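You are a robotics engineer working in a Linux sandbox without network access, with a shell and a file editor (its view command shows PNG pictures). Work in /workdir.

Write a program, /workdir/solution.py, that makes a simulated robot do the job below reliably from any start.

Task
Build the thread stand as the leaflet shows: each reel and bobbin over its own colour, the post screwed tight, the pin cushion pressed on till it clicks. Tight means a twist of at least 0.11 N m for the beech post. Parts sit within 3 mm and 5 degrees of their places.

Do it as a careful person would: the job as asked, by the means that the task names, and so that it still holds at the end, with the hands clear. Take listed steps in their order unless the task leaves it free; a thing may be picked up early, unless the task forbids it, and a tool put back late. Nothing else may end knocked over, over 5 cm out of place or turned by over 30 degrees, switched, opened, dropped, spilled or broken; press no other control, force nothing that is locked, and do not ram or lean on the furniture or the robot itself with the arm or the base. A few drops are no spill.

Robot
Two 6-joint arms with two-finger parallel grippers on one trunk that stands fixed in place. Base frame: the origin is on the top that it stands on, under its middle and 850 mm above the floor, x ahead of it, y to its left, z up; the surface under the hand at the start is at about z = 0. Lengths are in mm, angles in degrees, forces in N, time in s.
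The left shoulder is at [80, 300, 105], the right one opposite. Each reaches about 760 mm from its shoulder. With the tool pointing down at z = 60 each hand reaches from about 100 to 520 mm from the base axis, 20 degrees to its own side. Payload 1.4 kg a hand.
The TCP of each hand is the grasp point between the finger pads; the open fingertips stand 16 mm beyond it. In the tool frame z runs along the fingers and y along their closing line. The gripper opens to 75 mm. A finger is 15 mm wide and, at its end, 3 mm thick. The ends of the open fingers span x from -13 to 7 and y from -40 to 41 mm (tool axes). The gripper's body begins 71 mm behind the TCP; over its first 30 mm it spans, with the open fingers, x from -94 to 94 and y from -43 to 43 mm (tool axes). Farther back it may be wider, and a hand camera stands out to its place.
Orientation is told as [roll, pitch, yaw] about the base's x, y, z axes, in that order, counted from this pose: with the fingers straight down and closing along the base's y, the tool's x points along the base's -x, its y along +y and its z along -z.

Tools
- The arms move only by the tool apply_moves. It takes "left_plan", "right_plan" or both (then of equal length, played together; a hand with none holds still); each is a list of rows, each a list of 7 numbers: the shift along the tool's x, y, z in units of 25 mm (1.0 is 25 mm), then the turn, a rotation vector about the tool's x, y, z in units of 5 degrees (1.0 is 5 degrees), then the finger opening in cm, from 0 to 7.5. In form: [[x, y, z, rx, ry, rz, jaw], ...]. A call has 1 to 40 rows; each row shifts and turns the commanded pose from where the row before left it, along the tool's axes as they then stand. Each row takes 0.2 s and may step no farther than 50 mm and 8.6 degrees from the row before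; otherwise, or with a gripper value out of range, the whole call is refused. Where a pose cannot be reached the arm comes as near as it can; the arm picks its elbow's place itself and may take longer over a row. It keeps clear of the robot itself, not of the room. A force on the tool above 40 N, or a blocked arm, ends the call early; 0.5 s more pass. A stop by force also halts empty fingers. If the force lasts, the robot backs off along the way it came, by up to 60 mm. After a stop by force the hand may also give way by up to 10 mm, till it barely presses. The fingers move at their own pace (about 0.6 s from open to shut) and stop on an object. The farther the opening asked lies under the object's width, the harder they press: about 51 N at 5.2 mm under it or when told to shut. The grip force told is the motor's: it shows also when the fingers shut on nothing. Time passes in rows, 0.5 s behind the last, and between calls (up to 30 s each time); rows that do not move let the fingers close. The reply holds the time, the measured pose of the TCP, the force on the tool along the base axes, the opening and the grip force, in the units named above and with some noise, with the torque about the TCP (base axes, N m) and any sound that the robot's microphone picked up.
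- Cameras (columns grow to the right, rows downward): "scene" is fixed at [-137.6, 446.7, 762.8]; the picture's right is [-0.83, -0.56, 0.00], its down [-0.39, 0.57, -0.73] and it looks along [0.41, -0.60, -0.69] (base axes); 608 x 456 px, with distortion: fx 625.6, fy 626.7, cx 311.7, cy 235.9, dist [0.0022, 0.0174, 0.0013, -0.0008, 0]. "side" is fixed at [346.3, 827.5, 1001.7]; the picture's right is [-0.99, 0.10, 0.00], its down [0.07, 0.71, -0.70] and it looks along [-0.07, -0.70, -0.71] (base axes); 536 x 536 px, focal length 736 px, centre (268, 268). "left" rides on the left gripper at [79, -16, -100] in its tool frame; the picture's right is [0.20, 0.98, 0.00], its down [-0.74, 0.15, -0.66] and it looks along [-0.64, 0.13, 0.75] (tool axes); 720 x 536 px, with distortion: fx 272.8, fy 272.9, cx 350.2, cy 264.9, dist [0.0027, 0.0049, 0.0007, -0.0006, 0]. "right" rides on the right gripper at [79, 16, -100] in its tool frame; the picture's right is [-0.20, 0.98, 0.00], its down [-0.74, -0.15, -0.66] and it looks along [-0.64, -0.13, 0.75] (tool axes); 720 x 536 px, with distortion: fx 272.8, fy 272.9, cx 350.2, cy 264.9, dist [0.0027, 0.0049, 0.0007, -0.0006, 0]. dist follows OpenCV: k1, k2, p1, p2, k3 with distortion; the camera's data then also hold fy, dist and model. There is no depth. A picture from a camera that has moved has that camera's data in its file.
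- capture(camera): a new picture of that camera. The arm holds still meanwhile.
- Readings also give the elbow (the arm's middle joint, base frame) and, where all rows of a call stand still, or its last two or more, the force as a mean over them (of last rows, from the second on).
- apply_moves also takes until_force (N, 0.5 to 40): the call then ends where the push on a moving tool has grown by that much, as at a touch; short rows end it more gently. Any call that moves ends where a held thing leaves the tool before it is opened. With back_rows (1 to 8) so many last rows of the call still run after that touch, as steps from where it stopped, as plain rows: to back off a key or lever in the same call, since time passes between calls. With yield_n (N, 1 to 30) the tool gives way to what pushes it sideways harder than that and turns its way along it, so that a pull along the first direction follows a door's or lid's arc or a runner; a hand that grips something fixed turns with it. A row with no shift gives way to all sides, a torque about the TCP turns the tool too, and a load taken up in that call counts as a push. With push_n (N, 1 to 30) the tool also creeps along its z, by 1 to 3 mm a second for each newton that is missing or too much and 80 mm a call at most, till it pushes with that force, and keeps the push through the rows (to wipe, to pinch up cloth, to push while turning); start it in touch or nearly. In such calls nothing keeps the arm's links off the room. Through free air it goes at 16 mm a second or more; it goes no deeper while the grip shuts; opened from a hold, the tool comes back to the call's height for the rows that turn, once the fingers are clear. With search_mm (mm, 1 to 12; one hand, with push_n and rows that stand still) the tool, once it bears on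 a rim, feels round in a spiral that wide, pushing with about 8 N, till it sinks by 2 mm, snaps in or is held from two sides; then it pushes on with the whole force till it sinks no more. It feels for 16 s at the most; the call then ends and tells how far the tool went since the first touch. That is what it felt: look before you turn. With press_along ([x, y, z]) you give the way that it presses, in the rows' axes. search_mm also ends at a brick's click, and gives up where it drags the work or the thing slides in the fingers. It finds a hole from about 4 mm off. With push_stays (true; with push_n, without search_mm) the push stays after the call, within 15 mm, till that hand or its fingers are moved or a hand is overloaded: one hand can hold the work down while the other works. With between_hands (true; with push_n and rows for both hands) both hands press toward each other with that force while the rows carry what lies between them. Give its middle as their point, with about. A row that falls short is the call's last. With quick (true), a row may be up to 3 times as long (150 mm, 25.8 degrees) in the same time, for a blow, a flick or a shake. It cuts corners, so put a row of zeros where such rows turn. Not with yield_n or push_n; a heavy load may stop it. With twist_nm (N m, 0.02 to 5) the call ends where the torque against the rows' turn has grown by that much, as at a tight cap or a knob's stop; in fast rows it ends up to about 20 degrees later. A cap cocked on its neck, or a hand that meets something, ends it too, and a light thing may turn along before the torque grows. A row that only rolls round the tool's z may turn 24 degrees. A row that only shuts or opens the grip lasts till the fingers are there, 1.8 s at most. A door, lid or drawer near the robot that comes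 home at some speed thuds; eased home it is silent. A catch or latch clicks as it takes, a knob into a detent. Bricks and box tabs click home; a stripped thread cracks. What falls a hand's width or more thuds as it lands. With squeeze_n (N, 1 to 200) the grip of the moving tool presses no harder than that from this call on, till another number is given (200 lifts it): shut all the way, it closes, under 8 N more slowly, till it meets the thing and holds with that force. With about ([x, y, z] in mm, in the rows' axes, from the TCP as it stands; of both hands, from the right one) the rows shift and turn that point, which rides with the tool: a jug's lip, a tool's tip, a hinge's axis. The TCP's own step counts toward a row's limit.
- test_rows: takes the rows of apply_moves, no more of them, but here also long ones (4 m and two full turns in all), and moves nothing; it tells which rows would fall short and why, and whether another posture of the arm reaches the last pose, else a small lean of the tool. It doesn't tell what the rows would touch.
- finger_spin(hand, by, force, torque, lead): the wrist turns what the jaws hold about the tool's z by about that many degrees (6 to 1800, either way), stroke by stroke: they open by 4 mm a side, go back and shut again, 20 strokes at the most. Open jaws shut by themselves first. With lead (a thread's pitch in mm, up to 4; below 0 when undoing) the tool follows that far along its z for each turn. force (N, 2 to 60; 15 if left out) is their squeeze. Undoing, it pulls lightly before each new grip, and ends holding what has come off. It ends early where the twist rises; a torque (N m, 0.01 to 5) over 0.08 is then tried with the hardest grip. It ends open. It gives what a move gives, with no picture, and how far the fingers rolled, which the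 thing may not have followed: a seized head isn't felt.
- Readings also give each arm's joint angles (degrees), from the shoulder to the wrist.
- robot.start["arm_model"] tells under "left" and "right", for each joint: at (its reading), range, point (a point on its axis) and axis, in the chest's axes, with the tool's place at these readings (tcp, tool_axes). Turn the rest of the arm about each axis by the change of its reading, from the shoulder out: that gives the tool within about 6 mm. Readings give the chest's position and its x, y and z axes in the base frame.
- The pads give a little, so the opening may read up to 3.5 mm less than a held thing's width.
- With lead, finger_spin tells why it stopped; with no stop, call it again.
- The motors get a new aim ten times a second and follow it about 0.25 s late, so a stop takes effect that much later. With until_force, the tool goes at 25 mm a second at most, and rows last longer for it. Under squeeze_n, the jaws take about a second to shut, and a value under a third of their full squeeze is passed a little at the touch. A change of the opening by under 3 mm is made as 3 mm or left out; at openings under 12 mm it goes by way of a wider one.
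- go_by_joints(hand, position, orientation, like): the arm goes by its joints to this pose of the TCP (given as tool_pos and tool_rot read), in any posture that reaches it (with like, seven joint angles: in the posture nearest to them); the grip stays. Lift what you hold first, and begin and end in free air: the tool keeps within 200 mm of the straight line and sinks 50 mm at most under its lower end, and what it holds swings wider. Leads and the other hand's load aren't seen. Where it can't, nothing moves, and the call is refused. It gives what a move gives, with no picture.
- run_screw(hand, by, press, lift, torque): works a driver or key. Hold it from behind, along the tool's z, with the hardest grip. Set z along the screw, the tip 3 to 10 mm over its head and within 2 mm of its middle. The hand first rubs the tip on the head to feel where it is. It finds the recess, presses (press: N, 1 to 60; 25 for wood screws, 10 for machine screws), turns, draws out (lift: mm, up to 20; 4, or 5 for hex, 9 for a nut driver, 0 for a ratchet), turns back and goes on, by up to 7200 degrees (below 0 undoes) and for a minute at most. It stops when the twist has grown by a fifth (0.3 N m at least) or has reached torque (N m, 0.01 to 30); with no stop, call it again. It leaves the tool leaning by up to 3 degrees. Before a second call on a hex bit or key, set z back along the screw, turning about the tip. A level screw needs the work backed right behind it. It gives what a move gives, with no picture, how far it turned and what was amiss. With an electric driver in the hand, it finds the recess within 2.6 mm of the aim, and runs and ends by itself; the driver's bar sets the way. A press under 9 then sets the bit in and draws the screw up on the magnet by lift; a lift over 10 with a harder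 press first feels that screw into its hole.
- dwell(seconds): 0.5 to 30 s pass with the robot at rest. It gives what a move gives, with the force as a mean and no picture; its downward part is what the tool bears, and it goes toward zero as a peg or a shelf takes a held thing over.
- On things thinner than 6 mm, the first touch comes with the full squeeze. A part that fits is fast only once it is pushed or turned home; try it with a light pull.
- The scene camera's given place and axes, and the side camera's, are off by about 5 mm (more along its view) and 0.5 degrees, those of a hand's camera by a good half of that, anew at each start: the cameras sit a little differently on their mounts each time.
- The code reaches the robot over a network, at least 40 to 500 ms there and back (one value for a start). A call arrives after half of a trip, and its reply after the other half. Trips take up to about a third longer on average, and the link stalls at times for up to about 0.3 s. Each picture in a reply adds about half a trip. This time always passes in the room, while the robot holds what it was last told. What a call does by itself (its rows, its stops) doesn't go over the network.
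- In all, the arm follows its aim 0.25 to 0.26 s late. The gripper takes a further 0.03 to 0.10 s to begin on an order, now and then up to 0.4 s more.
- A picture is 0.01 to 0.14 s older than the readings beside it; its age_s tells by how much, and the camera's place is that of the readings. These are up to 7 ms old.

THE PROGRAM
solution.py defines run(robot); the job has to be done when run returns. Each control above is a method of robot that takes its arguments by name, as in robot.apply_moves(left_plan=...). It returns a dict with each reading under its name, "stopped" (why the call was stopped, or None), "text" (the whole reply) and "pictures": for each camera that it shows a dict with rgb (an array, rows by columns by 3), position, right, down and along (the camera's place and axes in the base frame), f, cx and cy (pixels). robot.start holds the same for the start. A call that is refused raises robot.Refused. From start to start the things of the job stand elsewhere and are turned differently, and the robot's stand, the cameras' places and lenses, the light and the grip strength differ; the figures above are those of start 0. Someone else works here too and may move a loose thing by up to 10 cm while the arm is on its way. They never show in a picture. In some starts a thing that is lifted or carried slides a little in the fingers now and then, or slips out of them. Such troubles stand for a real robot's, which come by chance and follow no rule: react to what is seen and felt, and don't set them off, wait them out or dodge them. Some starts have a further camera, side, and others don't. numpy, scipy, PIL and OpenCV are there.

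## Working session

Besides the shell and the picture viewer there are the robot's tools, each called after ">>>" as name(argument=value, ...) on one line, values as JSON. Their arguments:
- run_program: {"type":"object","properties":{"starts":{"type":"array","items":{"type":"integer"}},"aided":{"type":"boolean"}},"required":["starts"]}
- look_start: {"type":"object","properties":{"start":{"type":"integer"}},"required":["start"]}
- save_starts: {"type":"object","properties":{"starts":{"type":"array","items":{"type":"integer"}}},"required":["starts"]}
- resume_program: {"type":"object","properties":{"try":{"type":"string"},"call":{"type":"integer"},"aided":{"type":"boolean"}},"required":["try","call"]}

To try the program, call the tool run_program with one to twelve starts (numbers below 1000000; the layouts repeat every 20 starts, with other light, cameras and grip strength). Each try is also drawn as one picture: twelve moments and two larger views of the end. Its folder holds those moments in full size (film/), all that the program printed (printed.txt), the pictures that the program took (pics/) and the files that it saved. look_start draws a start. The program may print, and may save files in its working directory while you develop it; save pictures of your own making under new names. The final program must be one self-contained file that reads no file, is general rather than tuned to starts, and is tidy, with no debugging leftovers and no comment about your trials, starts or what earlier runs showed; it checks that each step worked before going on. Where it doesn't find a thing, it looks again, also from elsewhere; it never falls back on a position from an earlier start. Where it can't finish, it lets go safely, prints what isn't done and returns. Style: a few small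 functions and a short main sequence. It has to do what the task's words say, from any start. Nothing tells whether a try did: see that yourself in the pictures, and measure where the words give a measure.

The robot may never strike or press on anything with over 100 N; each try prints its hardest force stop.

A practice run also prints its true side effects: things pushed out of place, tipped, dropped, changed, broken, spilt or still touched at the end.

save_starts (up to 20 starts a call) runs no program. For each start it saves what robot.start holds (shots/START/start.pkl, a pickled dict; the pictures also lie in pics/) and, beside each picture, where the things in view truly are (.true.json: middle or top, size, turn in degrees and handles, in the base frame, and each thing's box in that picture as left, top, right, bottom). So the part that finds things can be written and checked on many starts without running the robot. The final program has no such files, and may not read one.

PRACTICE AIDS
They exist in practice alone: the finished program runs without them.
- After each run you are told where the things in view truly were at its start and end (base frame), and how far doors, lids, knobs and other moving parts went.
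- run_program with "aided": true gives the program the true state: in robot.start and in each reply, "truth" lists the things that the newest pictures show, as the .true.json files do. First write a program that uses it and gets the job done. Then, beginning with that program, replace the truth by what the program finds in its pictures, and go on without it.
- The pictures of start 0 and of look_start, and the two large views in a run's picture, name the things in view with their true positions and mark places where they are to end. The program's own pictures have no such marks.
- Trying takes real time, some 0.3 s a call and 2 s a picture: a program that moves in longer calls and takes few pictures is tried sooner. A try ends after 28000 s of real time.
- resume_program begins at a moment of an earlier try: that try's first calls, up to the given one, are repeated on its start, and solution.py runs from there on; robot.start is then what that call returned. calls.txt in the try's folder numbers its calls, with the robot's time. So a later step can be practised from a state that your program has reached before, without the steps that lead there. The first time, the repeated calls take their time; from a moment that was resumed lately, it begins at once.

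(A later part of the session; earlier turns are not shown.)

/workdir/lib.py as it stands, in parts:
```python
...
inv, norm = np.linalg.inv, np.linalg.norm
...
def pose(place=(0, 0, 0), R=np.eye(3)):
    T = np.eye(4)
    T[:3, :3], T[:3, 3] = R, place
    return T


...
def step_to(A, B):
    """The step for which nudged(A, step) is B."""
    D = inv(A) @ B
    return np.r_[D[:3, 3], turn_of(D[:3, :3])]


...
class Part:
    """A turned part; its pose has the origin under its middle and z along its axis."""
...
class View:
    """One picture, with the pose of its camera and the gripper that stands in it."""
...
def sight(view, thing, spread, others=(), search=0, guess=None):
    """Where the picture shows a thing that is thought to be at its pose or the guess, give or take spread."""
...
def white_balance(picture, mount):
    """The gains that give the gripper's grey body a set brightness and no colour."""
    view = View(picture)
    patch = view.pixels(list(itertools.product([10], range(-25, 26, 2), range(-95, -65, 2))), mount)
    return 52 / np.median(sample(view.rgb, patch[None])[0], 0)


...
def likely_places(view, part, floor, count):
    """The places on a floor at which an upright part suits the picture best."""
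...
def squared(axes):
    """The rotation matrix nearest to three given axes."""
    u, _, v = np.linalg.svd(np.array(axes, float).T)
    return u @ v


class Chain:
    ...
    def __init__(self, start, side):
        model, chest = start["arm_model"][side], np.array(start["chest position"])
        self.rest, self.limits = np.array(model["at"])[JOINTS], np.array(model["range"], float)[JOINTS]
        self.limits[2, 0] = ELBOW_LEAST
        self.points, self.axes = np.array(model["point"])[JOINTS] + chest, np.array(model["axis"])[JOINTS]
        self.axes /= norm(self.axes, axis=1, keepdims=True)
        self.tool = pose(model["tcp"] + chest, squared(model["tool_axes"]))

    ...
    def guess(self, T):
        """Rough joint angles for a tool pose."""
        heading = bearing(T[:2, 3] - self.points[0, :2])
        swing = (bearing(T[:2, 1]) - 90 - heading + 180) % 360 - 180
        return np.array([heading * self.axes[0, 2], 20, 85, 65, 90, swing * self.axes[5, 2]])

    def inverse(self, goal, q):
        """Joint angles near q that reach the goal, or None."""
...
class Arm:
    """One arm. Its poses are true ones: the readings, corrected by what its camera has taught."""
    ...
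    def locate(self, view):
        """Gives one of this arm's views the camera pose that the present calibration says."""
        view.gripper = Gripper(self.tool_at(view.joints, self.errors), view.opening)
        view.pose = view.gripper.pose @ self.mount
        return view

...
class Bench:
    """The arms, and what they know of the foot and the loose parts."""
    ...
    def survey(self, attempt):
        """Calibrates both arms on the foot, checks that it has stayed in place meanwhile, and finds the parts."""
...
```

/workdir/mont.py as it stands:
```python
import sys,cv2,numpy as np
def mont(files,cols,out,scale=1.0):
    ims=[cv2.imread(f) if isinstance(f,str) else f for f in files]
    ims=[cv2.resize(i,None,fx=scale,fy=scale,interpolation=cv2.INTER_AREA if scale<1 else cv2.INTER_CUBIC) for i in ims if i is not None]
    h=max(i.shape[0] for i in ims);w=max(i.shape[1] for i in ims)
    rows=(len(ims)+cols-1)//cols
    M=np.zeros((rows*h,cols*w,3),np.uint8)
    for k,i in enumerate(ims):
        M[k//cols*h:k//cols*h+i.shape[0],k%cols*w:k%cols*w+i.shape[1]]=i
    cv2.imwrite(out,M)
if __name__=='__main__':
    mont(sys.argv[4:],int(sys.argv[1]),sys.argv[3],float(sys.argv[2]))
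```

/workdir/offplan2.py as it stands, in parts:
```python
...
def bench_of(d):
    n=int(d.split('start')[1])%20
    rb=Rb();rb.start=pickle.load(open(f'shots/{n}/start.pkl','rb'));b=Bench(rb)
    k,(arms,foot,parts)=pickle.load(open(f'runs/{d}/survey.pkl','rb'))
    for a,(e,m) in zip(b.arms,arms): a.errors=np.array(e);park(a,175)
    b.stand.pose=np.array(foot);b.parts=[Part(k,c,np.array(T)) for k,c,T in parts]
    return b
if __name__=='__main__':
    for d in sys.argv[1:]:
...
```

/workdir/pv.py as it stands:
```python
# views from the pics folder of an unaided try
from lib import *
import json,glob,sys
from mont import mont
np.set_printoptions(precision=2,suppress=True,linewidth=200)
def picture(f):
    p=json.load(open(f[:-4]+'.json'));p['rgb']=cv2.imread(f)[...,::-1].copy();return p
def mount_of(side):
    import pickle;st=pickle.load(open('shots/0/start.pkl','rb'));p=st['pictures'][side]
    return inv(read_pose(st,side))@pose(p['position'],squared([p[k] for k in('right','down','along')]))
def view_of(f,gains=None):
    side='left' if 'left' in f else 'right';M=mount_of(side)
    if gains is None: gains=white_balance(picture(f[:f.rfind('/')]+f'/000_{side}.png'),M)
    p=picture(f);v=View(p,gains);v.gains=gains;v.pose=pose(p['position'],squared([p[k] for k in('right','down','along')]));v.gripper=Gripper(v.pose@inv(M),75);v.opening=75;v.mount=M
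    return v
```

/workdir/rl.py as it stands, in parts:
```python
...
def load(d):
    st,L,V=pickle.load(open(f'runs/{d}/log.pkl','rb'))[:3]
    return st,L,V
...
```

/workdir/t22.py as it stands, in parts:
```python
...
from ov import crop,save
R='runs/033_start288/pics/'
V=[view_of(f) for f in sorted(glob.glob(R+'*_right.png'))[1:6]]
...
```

View /workdir/v/m1.png

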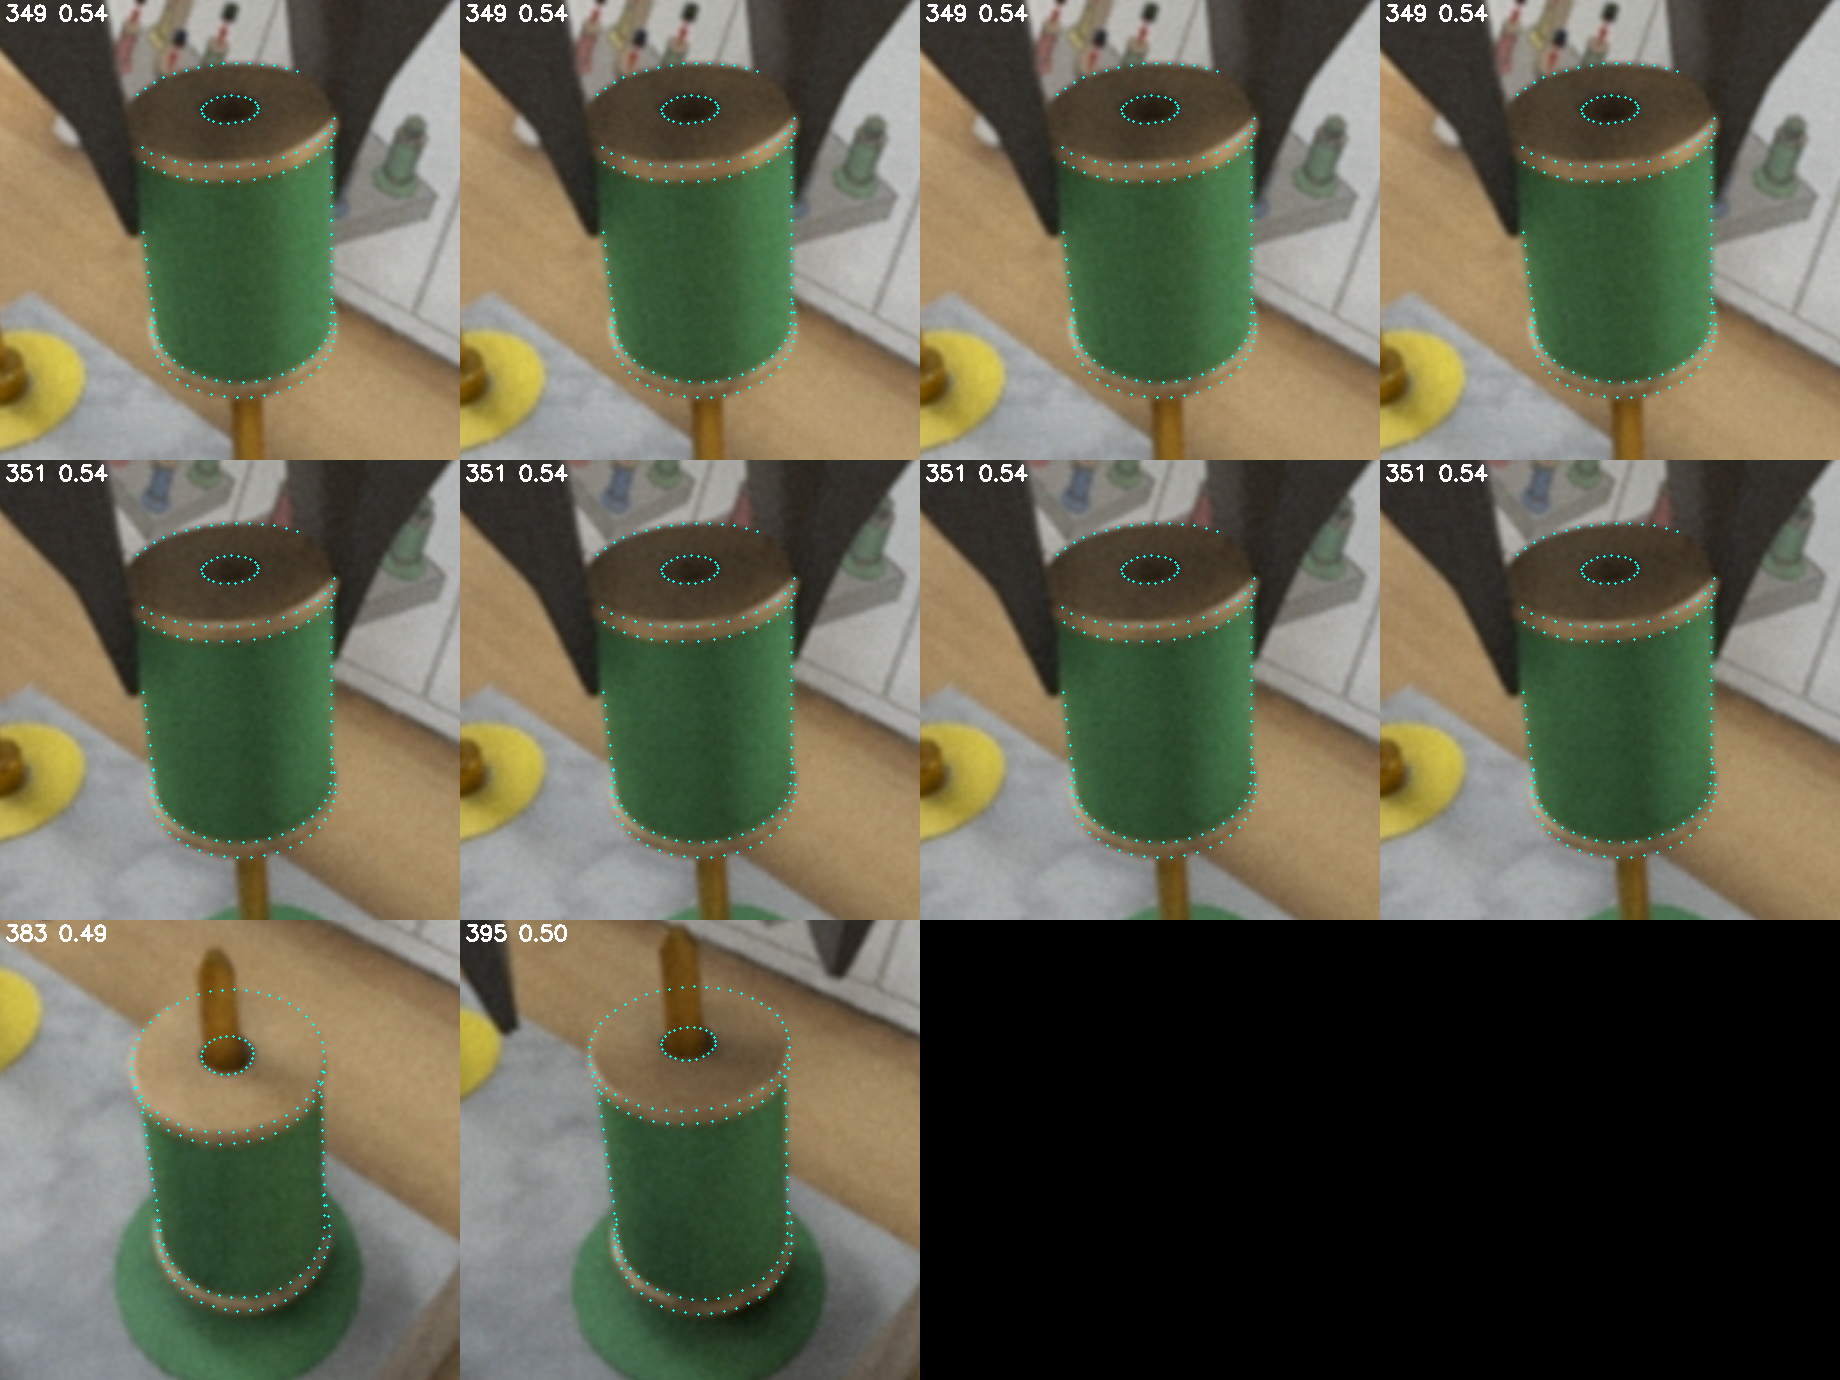

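```bash
cd /workdir && cat > rq.py <<'P'
# replay of the surveys of an unaided try from its pictures
from pv import *
import lib,pickle
class Rb: pass
def replay(d,attempts=1):
    n=int(d.split('start')[1])%20;rb=Rb();rb.start=pickle.load(open(f'shots/{n}/start.pkl','rb'))
    fs=sorted(f for f in glob.glob(f'runs/{d}/pics/*.png') if 'left' in f or 'right' in f);todo=[f for f in fs if '/000_' not in f]
    b=Bench(rb);nominal={a.side:a.mount for a in b.arms}
    for a in b.arms: a.gains=white_balance(picture(f'runs/{d}/pics/000_{a.side}.png'),a.mount)
    def look(a,f=None,opening=75):
        f=f or todo.pop(0);assert a.side in f,(f,a.side);p=picture(f)
        T=pose(p['position'],squared([p[k] for k in('right','down','along')]))@inv(nominal[a.side])
        a.links=a.chain.inverse(T,a.chain.guess(T));v=View(p,a.gains);v.arm,v.joints,v.opening=a,a.links,opening
        return a.locate(v)
    Arm.look=look;Arm.move=Arm.relax=lambda *a,**k:None
    for i in range(attempts):
        try: b.survey(i)
        except Failed as e: print('failed',e)
    return b,todo
if __name__=='__main__':
    b,todo=replay('033_start288',2);print(todo[0],b.stand.pose[:3,3],[a.errors for a in b.arms],[(p.name,p.pose[:3,3]) for p in b.parts if p.kind in('cushion','post')])
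    a=b.arms[0];print(step_to(mount_of('right'),a.mount))
    for n in (749,776,781,808,812):
        v=a.look(f'runs/033_start288/pics/{n}_right.png',62.4);p=Part('cushion','purple');p.pose=pose(likely_places(v,p,4,1)[0])
        for sp in ([5,5,2,.7,.7,.01],[8,8,10,.7,.7,.01],[8,8,10,3,3,.01]):
            s=sight(v,p,sp,search=15);print(n,a.links.round(),sp,s.pose[:3,3],round(s.score,2))
P
python3 rq.py; grep -h -B1 -A8 "cushion right\|cushion left" runs/035_start288/dev.txt | cut -c1-150 | head; python3 - <<'P'
import glob,re
for d in sorted(glob.glob('/workdir/runs/029*')+glob.glob('/workdir/runs/03[015]*')):
    kind=None
    for l in open(d+'/dev.txt'):
        m=re.search(r'== \w+ (\w+)',l)
        if m: kind=m[1]
        if 'pressed' in l and kind in('spindle','reel'): print(d[-14:],kind,l[:200].strip())
P
```

```text
failed the views of the foot disagree
runs/033_start288/pics/161_left.png [330.57 -46.9   27.6 ] [array([-0.31, -0.5 , -0.19,  3.76,  0.13, -2.98,  0.02,  0.28,  0.35,  0.02, -0.27, -1.48]), array([ 1.79, -0.4 , -0.42,  2.63,  1.73,  3.92,  0.05,  0.16,  0.11, -0.02,  0.27,  0.01])] [('wood post', array([253.97, 206.4 ,   4.  ])), ('purple cushion', array([252.63, 121.95,   4.  ]))]
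[-0.04 -1.    3.27  0.4   0.05 -0.19]
749 [66. 45. 52. 67. 90.  3.] [5, 5, 2, 0.7, 0.7, 0.01] [250.78 126.83   4.66] 0.39
749 [66. 45. 52. 67. 90.  3.] [8, 8, 10, 0.7, 0.7, 0.01] [249.28 123.5   11.1 ] 0.7
749 [66. 45. 52. 67. 90.  3.] [8, 8, 10, 3, 3, 0.01] [249.41 123.62  11.07] 0.7
776 [66. 45. 53. 66. 89.  3.] [5, 5, 2, 0.7, 0.7, 0.01] [251.77 125.83   5.  ] 0.43
776 [66. 45. 53. 66. 89.  3.] [8, 8, 10, 0.7, 0.7, 0.01] [250.35 122.99  10.59] 0.73
776 [66. 45. 53. 66. 89.  3.] [8, 8, 10, 3, 3, 0.01] [250.41 122.99  10.6 ] 0.72
781 [66. 45. 62. 56. 90.  3.] [5, 5, 2, 0.7, 0.7, 0.01] [250.34 124.81   9.12] 0.65
781 [66. 45. 62. 56. 90.  3.] [8, 8, 10, 0.7, 0.7, 0.01] [249.7  123.99  10.04] 0.72
781 [66. 45. 62. 56. 90.  3.] [8, 8, 10, 3, 3, 0.01] [249.61 123.71  10.15] 0.75
808 [66. 45. 52. 67. 89.  3.] [5, 5, 2, 0.7, 0.7, 0.01] [251.89 125.96   5.23] 0.44
808 [66. 45. 52. 67. 89.  3.] [8, 8, 10, 0.7, 0.7, 0.01] [250.5  123.38  10.57] 0.72
808 [66. 45. 52. 67. 89.  3.] [8, 8, 10, 3, 3, 0.01] [250.57 123.36  10.68] 0.72
812 [66. 45. 62. 56. 90.  3.] [5, 5, 2, 0.7, 0.7, 0.01] [251.27 123.56   8.73] 0.69
812 [66. 45. 62. 56. 90.  3.] [8, 8, 10, 0.7, 0.7, 0.01] [251.   122.84   9.43] 0.75
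812 [66. 45. 62. 56. 90.  3.] [8, 8, 10, 3, 3, 0.01] [250.94 122.67   9.5 ] 0.76
587  confirmed [ 0.5 -0.3  0.4  0.3 -0.2] 0.7
587 == purple cushion right (12, -24, 0) [252. 121.   4.]
604    see purple cushion 0.05 114 0.0 [4, 2, 4, 2, 1, 0.01] [ 0. -0. -0.  0. -0.]
604    see purple cushion 0.06 109 0.0 [4, 2, 4, 2, 1, 0.01] [ 0. -0. -0.  0. -0.]
604    see purple cushion 0.02 112 0.0 [4, 2, 4, 2, 1, 0.01] [ 0. -0. -0.  0. -0.]
620  lined [-0.8 -0.4  6.4] lean 1.9 err (array([ 0.2,  0.8, -0.4]), 3)
621  lowered [  0.1   0.5 -11. ] [-1.4, -2.0, -0.4]
627  pressed None [ -0.6   1.1 -11.7] [0.6, 0.5, 2.2] [(173.4, 1.5), (172.8, -0.7), (173.1, 0.8), (171.8, 0.1), (171.6, -0.7), (171.4, -1.3), (171.4, 
630  confirmed [-0.1  0.   0.   0.5  0.3] 0.71
ns/029_start12 spindle 915  pressed None [-1.  -3.6 -9.9] [0.4, -1.5, 4.3] [(103.3, 2.3), (101.8, 5.0), (101.2, 3.7), (100.5, 9.8), (99.3, 14.4), (99.2, 16.1), (98.0, 20.1), (97.9, 21.1), (93.4, 24.1), (91.0, 25.5), (93.4,
uns/029_start6 spindle 251  pressed None [ -1.1  -0.6 -19.2] [1.1, -0.2, 1.3] [(109.0, 0.3), (108.8, 1.0), (108.6, 1.3), (108.6, -1.1), (87.6, -0.8), (87.9, 0.2), (87.3, -1.3), (80.8, 0.6), (76.0, 7.2), (77.1, 5.2), (75.6,
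uns/029_start7 spindle 278  pressed None [ -0.7  -0.8 -10.4] [-0.4, -0.4, 4.0] [(77.7, -1.9), (78.0, 1.6), (76.2, 6.6), (75.8, 4.4), (75.1, 7.0), (74.4, 18.0), (73.9, 18.1), (72.9, 21.5), (73.7, 20.1), (71.4, 25.6), (71.5,
ns/030_start14 spindle 219  pressed None [ -2.6   2.6 -19.2] [0.3, -0.7, 2.8] [(82.3, -0.1), (82.6, -1.1), (80.3, -2.0), (74.5, 2.5), (74.1, 3.8), (73.6, 8.2), (72.7, 13.2), (72.6, 18.5), (72.1, 20.5), (71.1, 23.8), (71.5,
ns/031_start18 spindle 269  pressed None [  0.4  -2.  -12.8] [1.1, -2.5, 3.5] [(81.6, -2.0), (81.9, -0.5), (77.1, 0.7), (75.5, 6.3), (75.2, 4.7), (74.8, 8.9), (73.8, 16.7), (73.9, 15.8), (73.1, 21.3), (71.4, 23.3), (70.7, 2
ns/031_start40 spindle 278  pressed None [  0.6  -3.4 -14.3] [-0.7, 0.6, 1.2] [(86.3, -1.2), (86.8, -0.1), (82.7, 0.0), (79.5, 3.8), (78.8, 3.1), (78.1, 12.7), (77.6, 16.0), (76.3, 20.5), (76.2, 21.0), (73.8, 24.0), (75.4,
```

```bash
cd /workdir && ls && wc -l src/*.py && cat src/f_job.py
```

```text
__pycache__
arm0.py
cache
cs.py
cu.py
dbg.py
drift.py
drift2.py
e1.py
fin.sh
fing.pkl
fing.py
kin.py
kk.py
lagdata.py
lib.py
mk.sh
mont.py
ms.py
mv.py
offplan.py
offplan2.py
ov.py
pf.py
pf2.py
pf3.py
pf4.py
pf5.py
pics
pnp.pkl
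pnp.py
pv.py
rl.py
rp.py
rq.py
runs
sends.py
shots
solution.py
src
src_old1
src_old2
src_old3
src_old4
src_old5
src_old6
st.py
start0
sv.py
t.py
t1.py
t10.py
t11.py
t12.py
t13.py
t14.py
t15.py
t16.py
t17.py
t18.py
t19.py
t2.py
t20.py
t21.py
t22.py
t23.py
t3.py
t4.py
t5.py
t6.py
t7.py
t8.py
t9.py
tl.py
v
vis0.py
x0.py
x1.py
x10.py
x11.py
x12.py
x13.py
x14.py
x2.py
x3.py
x4.py
x5.py
x6.py
x7.py
x8.py
x9.py
xc.py
   86 src/a_geo.py
  159 src/b_shapes.py
  259 src/c_vision.py
  328 src/d_arm.py
  154 src/e_bench.py
  228 src/f_job.py
  168 src/g_steps.py
   13 src/h_main.py
  149 src/z_dev.py
 1544 total


# ---------------------------------------------------------------- planning

# Where each kind is gripped: height on the part, its width there, and how far beyond the TCP that lies.
HOLDS = {"post": (74, 26.6, 0), "spindle": (62, 5.6, 0), "reel": (38, 30.6, 0), "bobbin": (9, 20.4, 10),
         "cushion": (20, 46.4, 0)}
ROOM = 8.0      # between each open finger and the part
WAY_ROOM = 16.0
HOVER = 52.0    # from where the hand looks at a part before it takes it
APPROACH = 18.0     # how high over its entry a part arrives
Plan = namedtuple("Plan", "arm tilt pick_swing place_swing")


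def grip_pose(arm, part, T, tilt, swing):
    """The tool's pose for holding a part that is at T."""
    height, _, beyond = HOLDS[part.kind]
    return nudged(arm.facing(carry(T, UP * height), tilt, swing), [0, 0, -beyond, 0, 0, 0])


def obstacles(bench, part, around=None):
    """Points on all other things, but for those that stand right at a given place."""
    points = np.vstack([thing.skin() for thing in [bench.stand, *bench.parts] if thing is not part])
    return points if around is None else points[norm(points[:, :2] - around[:2], axis=1) > 18]


def clearance(T, opening, points, gap=False):
    near = points[norm(points - T[:3, 3], axis=1) < 190]
    camera_height = carry(T, [98, 0, -76])[2] - FOOT_TOP
    return Gripper(T, opening, (BODY, CAMERA)).distance(near, gap).min(initial=camera_height)


def best_swing(bench, arm, part, T, tilt, rise):
    """The merit of the best swing for gripping a part at T and moving it up by rise, and that swing."""
    points, best = obstacles(bench, part, T[:3, 3]), (-np.inf, 0)
    for swing in sorted(range(-108, 109, 12), key=abs):
        poses = [raised(grip_pose(arm, part, T, tilt, swing), h) for h in np.linspace(0, rise, 4)]
        if 10 - abs(swing) / 25 <= best[0]:
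            break
        joints = [arm.joints_for(P, 3) for P in poses[::3]]
        if all(q is not None for q in joints):
            room = min(clearance(P, HOLDS[part.kind][1] + 2 * ROOM, points) for P in poses)
            stretch = max(ELBOW_EASY - min(q[2] for q in joints), 0)
            best = max(best, (min(room, 10) - abs(swing) / 25 - stretch / 5, swing))
    return best


def plan_for(bench, part, step):
    """The best arm and grip for taking a part to its seat."""
    merits, seat, rise = {}, bench.stand.pose @ pose(step.seat), step.entry[2] - step.seat[2] + APPROACH
    for arm, tilt in itertools.product(bench.arms, (6, 12, 17, 22, 28, 35, 42)):
        (pick, pick_swing), (place, place_swing) = (best_swing(bench, arm, part, T, tilt, h)
                                                    for T, h in ((part.pose, 30), (seat, rise)))
        strain = abs(tilt - 12) / 8 + norm(seat[:2, 3] - arm.base) / 150
        merits[Plan(arm, tilt, pick_swing, place_swing)] = min(pick, place) + (pick + place) / 10 - strain
    best = max(merits, key=merits.get)
    if merits[best] < -8:
        raise Failed(f"no arm has room to take the {part.name} to its place")
    return best


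def lifted(arm, T, rise):
    """T raised, and tilted as far as the arm's reach demands."""
    axis = turn([0, 0, bearing(T[:2, 3] - arm.base)])[:, 1]
    for tilt in (0, -4, 4, -8, 8, -12, 12, -16, -20, -25, -30, -35):
        there = pose(T[:3, 3] + UP * rise, turn(tilt * axis) @ T[:3, :3])
        if arm.joints_for(there, 2.5) is not None:
            return there
    return raised(T, rise)


def travel(bench, arm, goal, jaw=None):
    """Parks the other arm, then takes this one to the goal."""
    for other in bench.arms:
        if other is not arm and norm(other.tool[:2, 3] - overview_pose(other, *PARKED)[:2, 3]) > 30:
            cross(bench, other, overview_pose(other, *PARKED))
    cross(bench, arm, goal, jaw)


def cross(bench, arm, goal, jaw=None):
    """Takes the hand up, across on the lowest level that is clear, and down to the goal."""
    points, best, jaw = obstacles(bench, arm.held), (-np.inf, None), arm.jaw if jaw is None else jaw

    def room(q, opening, gap):
        T = arm.tool_at(q, arm.errors)
        return min(clearance(T, opening, points, gap), swept(arm, T, points)) if arm.fits(q, 0) else -np.inf
    up, down, cramped = [arm.links], [arm.reach(goal)], np.inf
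    for level in range(90, 286, 15):
        for column, T, opening in ((up, arm.tool, arm.opening), (down, goal, jaw)):
            q = arm.joints_for(lifted(arm, T, level - T[2, 3])) if level > T[2, 3] + 5 else None
            if q is not None:
                column.append(q)
                cramped = min(cramped, room(q, opening, True) + WAY_ROOM - 3)
        across = np.linspace(up[-1], down[-1], int(np.abs(up[-1] - down[-1]).max() / 4) + 2)
        least = min(cramped, *(room(q, max(arm.opening, jaw), False) for q in across))
        if least > best[0]:
            best = least, up[1:], [*across[1:], *down[-2::-1]]
        if least > WAY_ROOM:
            break
    if best[0] < WAY_ROOM / 2:
        raise Failed(f"the {arm.side} arm finds no clear way to {goal[:3, 3].round()}")
    if best[1]:
        arm.go(best[1])
    arm.jaw = jaw
    arm.go(best[2])


def swept(arm, T, points):
    """The room round what the hand holds when it is at T."""
    if arm.held is None:
        return np.inf
    arm.held.pose = T @ arm.grasp
    return arm.held.distance(points).min(initial=arm.held.pose[2, 3] - FOOT_TOP + 18)


# ---------------------------------------------------------------- handling

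# How far a held part may lie from where it is thought to be: after the grip, later on, and after a slip.
GRIPPED, STEADY, SLIPPED = [4, 2, 4, 2, 1, 0.01], [0.1, 0.5, 3, 0.3, 0.05, 0.01], [6, 2, 8, 2, 6, 0.01]
SLIDES = (7, 14, 21, 28)    # guesses at how far it has slid down between the fingers
TCP = np.zeros(3)


def see(bench, view, thing, spread, search=12, least=0.4, guess=None):
    """Corrects a thing's pose by a view, if that shows it well enough; tells how well, else 0."""
    seen = sight(view, thing, spread, [t for t in [bench.stand, *bench.parts] if t is not thing], search, guess)
    if seen.score <= least:
        return 0.0
    thing.pose = seen.pose
    return seen.score


def see_stand(bench, view):
    return see(bench, view, bench.stand, [3, 3, 2, 1, 1, 1])


def holds_on(arm):
    return arm.opening > HOLDS[arm.held.kind][1] - 4.5


def look_at_held(bench, arm, spread=STEADY):
    """Corrects the grasp by a new picture, and gives that picture."""
    part, view = arm.held, arm.look()
    if not holds_on(arm):
        raise Failed(f"the {part.name} is not in the hand")
    thought = part.pose = arm.tool @ arm.grasp
    score = see(bench, view, part, spread, 6)
    for slide in SLIDES if spread is GRIPPED and score < 0.75 else ():
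        slid = nudged(thought, [0, 0, -slide, 0, 0, 0])
        score = see(bench, view, part, GRIPPED, 6, max(score + 0.1, 0.55), slid) or score
    for search in (0, 20, 0):
        score = see(bench, view, part, SLIPPED, search, max(score + 0.07, 0.47)) or score
    arm.grasp = inv(arm.tool) @ part.pose
    return view


def grip(bench, part, plan):
    """Closes the fingers on a part, guided by eye."""
    arm = plan.arm

    def place():
        return grip_pose(arm, part, part.pose, plan.tilt, plan.pick_swing)
    travel(bench, arm, lifted(arm, place(), HOVER), HOLDS[part.kind][1] + 2 * ROOM)
    if not see(bench, arm.look(), part, [5, 5, 2, 0.7, 0.7, 0.01], 15):
        raise Failed(f"the {part.name} is not where it was")
    if norm(arm.tool[:2, 3] - place()[:2, 3]) > 4:
        arm.move(lifted(arm, place(), HOVER))
    arm.poise(place())
    if not see(bench, arm.look(), part, [2, 2, 1, 0.5, 0.5, 0.01]):
        raise Failed(f"the {part.name} is not where it was")
    arm.aim(TCP, place()[:3, 3], 1.3)
    for _ in range(3):
        if arm.tool[2, 3] > place()[2, 3] + 2.5:
            arm.lower(TCP, place()[2, 3])
    arm.set_jaw(0)
    grasp = inv(arm.tool) @ part.pose
    axis = grasp[:3, 2] * [1, 0, 1] / norm(grasp[::2, 2])
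    arm.held, arm.grasp = part, pose(grasp[:3, 3] * [1, 0, 1], np.c_[np.cross([0, 1, 0], axis), [0, 1, 0], axis])
    arm.plan, arm.taken_at, arm.felt = plan, arm.tool, np.zeros(3)


def carrying_pose(bench, arm, place):
    """The tool's pose at which the held part is upright at a place on the stand."""
    T = bench.stand.pose @ pose(place)
    heading = bearing(T[:2, 3] - arm.base) + arm.plan.place_swing - bearing(T[:2, 0])
    return T @ pose(R=turn([0, 0, heading])) @ inv(shifted(arm.grasp, arm.felt))


def held_off(bench, arm, place):
    """Where the held part is, counted from a place on the stand."""
    return carry(inv(bench.stand.pose), carry(arm.tool, arm.tip)) - place


def line_up(bench, arm, place, tolerance):
    """Aims the held part at a place on the stand just under it, and checks that by eye."""
    for _ in range(4):
        arm.aim(arm.tip, carry(bench.stand.pose, place), 0.8 * tolerance)
        see_stand(bench, look_at_held(bench, arm))
        if arm.off_line(arm.tip, carry(bench.stand.pose, place)) < tolerance:
            return


def lower_to(bench, arm, place):
    arm.lower(arm.tip, carry(bench.stand.pose, place)[2])


def learn_from_touch(bench, arm, rim):
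    """The held part bears on a rim of known height: that tells how far along the camera's ray it is."""
    ray = arm.tip - arm.mount[:3, 3]
    arm.felt = arm.felt - ray * np.clip(held_off(bench, arm, rim)[2], -3, 3) / (arm.tool[2, :3] @ ray)


def let_go(arm):
    part, arm.held = arm.held, None
    part.pose = arm.tool @ arm.grasp
    arm.set_jaw(HOLDS[part.kind][1] + 2 * ROOM)
    arm.line(lifted(arm, arm.tool, 30))


def put_back(bench, arm):
    """Sets the held part down where it was taken."""
    sunk = PIN_LENGTH if arm.held.kind == "spindle" else 0.0
    place = carry(arm.taken_at, arm.tip)
    travel(bench, arm, raised(arm.taken_at, sunk + APPROACH))
    arm.poise(raised(arm.taken_at, sunk))
    arm.aim(arm.tip, place + UP * sunk, 0.5)
    arm.lower(arm.tip, place[2] - 3)
    let_go(arm)
```

```bash
cd /workdir && cat src/g_steps.py src/h_main.py
```

```text
# ---------------------------------------------------------------- the steps

TWIST = 0.18        # N m, with a margin over the 0.11 that count as tight
PITCH = 1.0
# How well each kind is aimed, and where round its seat it is tried, one place after the other.
LEEWAY = {"post": 0.55, "spindle": 0.55, "reel": 1.2, "bobbin": 1.2, "cushion": 0.55}
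FEELING = np.vstack([np.zeros((3, 3)), circle(6)[[0, 3, 1, 4, 2, 5]]])
TRIAL_FORCE, SEATING_FORCE, CLICK_FORCE = 16.0, 24.0, 32.0
ATTEMPTS = 5


def is_started(bench, arm, step, depth):
    """Whether the held part is on its seat by at least that depth."""
    off = held_off(bench, arm, step.entry)
    return norm(off[:2]) < 11 and off[2] < -depth


def take(bench, step):
    """Grips the nearest part that suits the step, and lifts it unless it is on its seat already."""
    parts = [part for part in bench.parts if (part.kind, part.colour) == (step.kind, step.colour)]
    if not parts:
        raise Failed("it is not to be seen")
    part = min(parts, key=lambda p: norm(p.pose[:3, 3] - carry(bench.stand.pose, step.seat)))
    plan = plan_for(bench, part, step)
    grip(bench, part, plan)
    if is_started(bench, plan.arm, step, -3):
        see_stand(bench, look_at_held(bench, plan.arm, GRIPPED))
    else:
        part.sunk = 0.0
        plan.arm.line(raised(plan.arm.tool, 25))
        look_at_held(bench, plan.arm, GRIPPED)
    return plan.arm


def start_on(bench, arm, step):
    """Lowers the held part until it goes on its seat; after each miss it lifts and aims anew."""
    travel(bench, arm, carrying_pose(bench, arm, step.entry + UP * APPROACH))
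    if not see_stand(bench, look_at_held(bench, arm, GRIPPED)):
        raise Failed("the foot is not where it was")
    arm.poise(carrying_pose(bench, arm, step.entry))
    snug = step.kind == "bobbin"
    for offset in 1.7 * LEEWAY[step.kind] * FEELING:
        line_up(bench, arm, step.entry + offset, LEEWAY[step.kind])
        lower_to(bench, arm, step.entry - UP * 11)
        if snug:
            arm.press(carrying_pose(bench, arm, step.seat), TRIAL_FORCE)
        see_stand(bench, look_at_held(bench, arm))
        if is_started(bench, arm, step, 6 if snug else 3.5):
            return
        learn_from_touch(bench, arm, step.entry)
        lower_to(bench, arm, step.entry + UP * POISE)
    raise Failed("it does not go on")


def slide_home(bench, arm, step):
    """Takes a part that is started on its seat all the way down."""
    if step.kind != "bobbin" and held_off(bench, arm, step.seat)[2] > 4:
        arm.poise(carrying_pose(bench, arm, step.seat))
        lower_to(bench, arm, step.seat - UP * 4)
    if step.kind == "cushion" and not any(a.clicked for a in bench.arms):
        arm.press(carrying_pose(bench, arm, step.seat), CLICK_FORCE)
        if not arm.clicked:
            raise Failed("it does not click")
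    elif held_off(bench, arm, step.seat)[2] > 2:
        arm.press(carrying_pose(bench, arm, step.seat), SEATING_FORCE)


def screw_tight(bench, post, step):
    """Turns the post, which stands on its stud, until the twist has twice risen to what is asked."""
    def place(arm):
        return raised(grip_pose(arm, post, bench.stand.pose @ pose(step.seat), 0, 0), 5)
    arms = [arm for arm in bench.arms if arm.joints_for(place(arm), 2) is not None]
    if not arms:
        raise Failed("no hand reaches straight over it")
    arm = min(arms, key=lambda a: norm(a.base - post.pose[:2, 3]))
    travel(bench, arm, lifted(arm, place(arm), HOVER), HOLDS["post"][1] + 2 * ROOM)
    rises = 0
    for _ in range(12):
        post.pose = bench.stand.pose @ pose(step.seat + UP * 2)
        view = arm.look()
        if not (see_stand(bench, view) and see(bench, view, post, [2, 2, 3, 1, 1, 0.01])):
            raise Failed("it is not on its stud")
        arm.line(lifted(arm, place(arm), 14))
        arm.line(place(arm))
        rolled, tight = arm.spin(360, TWIST, PITCH)
        arm.line(lifted(arm, place(arm), 14))
        rises = rises + 1 if tight else 0
        if rises >= 2 and rolled < 20:
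            return arm
    raise Failed("it does not get tight")


def confirm(bench, arm, part, step):
    """Checks by eye that the part sits on its seat; from then on it counts as mounted."""
    view = arm.look()
    see_stand(bench, view)
    part.pose, part.sunk = bench.stand.pose @ pose(step.seat), max(-step.seat[2], 0)
    seen = see(bench, view, part, [2, 2, 3, 2, 2, 0.01], 8)
    off = step_to(bench.stand.pose @ pose(step.seat), part.pose)
    if not seen or norm(off[:3]) > 2.7 or norm(off[3:5]) > 4.5:
        raise Failed("it does not sit on its seat")
    part.pose = pose(step.seat)
    bench.parts.remove(part)
    bench.stand.parts.append(part)


def mount(bench, step):
    """Takes one part to its seat, from wherever it is."""
    arm = bench.holder or take(bench, step)
    part = arm.held
    if not is_started(bench, arm, step, -3):
        start_on(bench, arm, step)
    if step.kind != "post":
        slide_home(bench, arm, step)
    let_go(arm)
    if step.kind == "post":
        arm = screw_tight(bench, part, step)
    confirm(bench, arm, part, step)


def free_hand(bench):
    """Opens a hand that has lost its part, or whose part is safe on its seat."""
    for arm in bench.arms:
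        arm.relax()
    arm = bench.holder
    if arm and (not holds_on(arm) or is_started(bench, arm, bench.steps_left[0], 2)):
        let_go(arm)


def look_round(bench, attempt):
    """Finds the foot anew, and the loose parts too if no hand holds one."""
    views = []
    for arm in bench.arms:
        for T in [] if arm.held else overview_poses(arm, attempt):
            travel(bench, arm, T, 75.0)
            views.append(arm.look())
    bench.find_stand(views)
    if not bench.holder:
        bench.find_loose_parts(views)


def clear_hands(bench):
    """Sets down what a hand still holds, and takes both hands aside."""
    free_hand(bench)
    if bench.holder:
        put_back(bench, bench.holder)
    for arm in bench.arms:
        travel(bench, arm, overview_pose(arm, *PARKED))


def persist(name, work):
    """Calls work(attempt) until it succeeds, a few times at the most; tells whether it did."""
    for attempt in range(ATTEMPTS):
        try:
            work(attempt)
            return True
        except Failed as why:
            print(f"{name}: {why}")
    return False


def do_step(bench, step, attempt):
    if attempt:
        free_hand(bench)
        look_round(bench, attempt - 1)
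    mount(bench, step)


def run(robot):
    bench = Bench(robot)
    if persist("survey", bench.survey):
        for step in STEPS:
            if not persist(step.name, lambda attempt: do_step(bench, step, attempt)):
                break
        persist("clearing the hands", lambda attempt: clear_hands(bench))
    if bench.steps_left:
        print("Not done:", ", ".join(step.name for step in bench.steps_left))
    else:
        print("The thread stand is built.")
```

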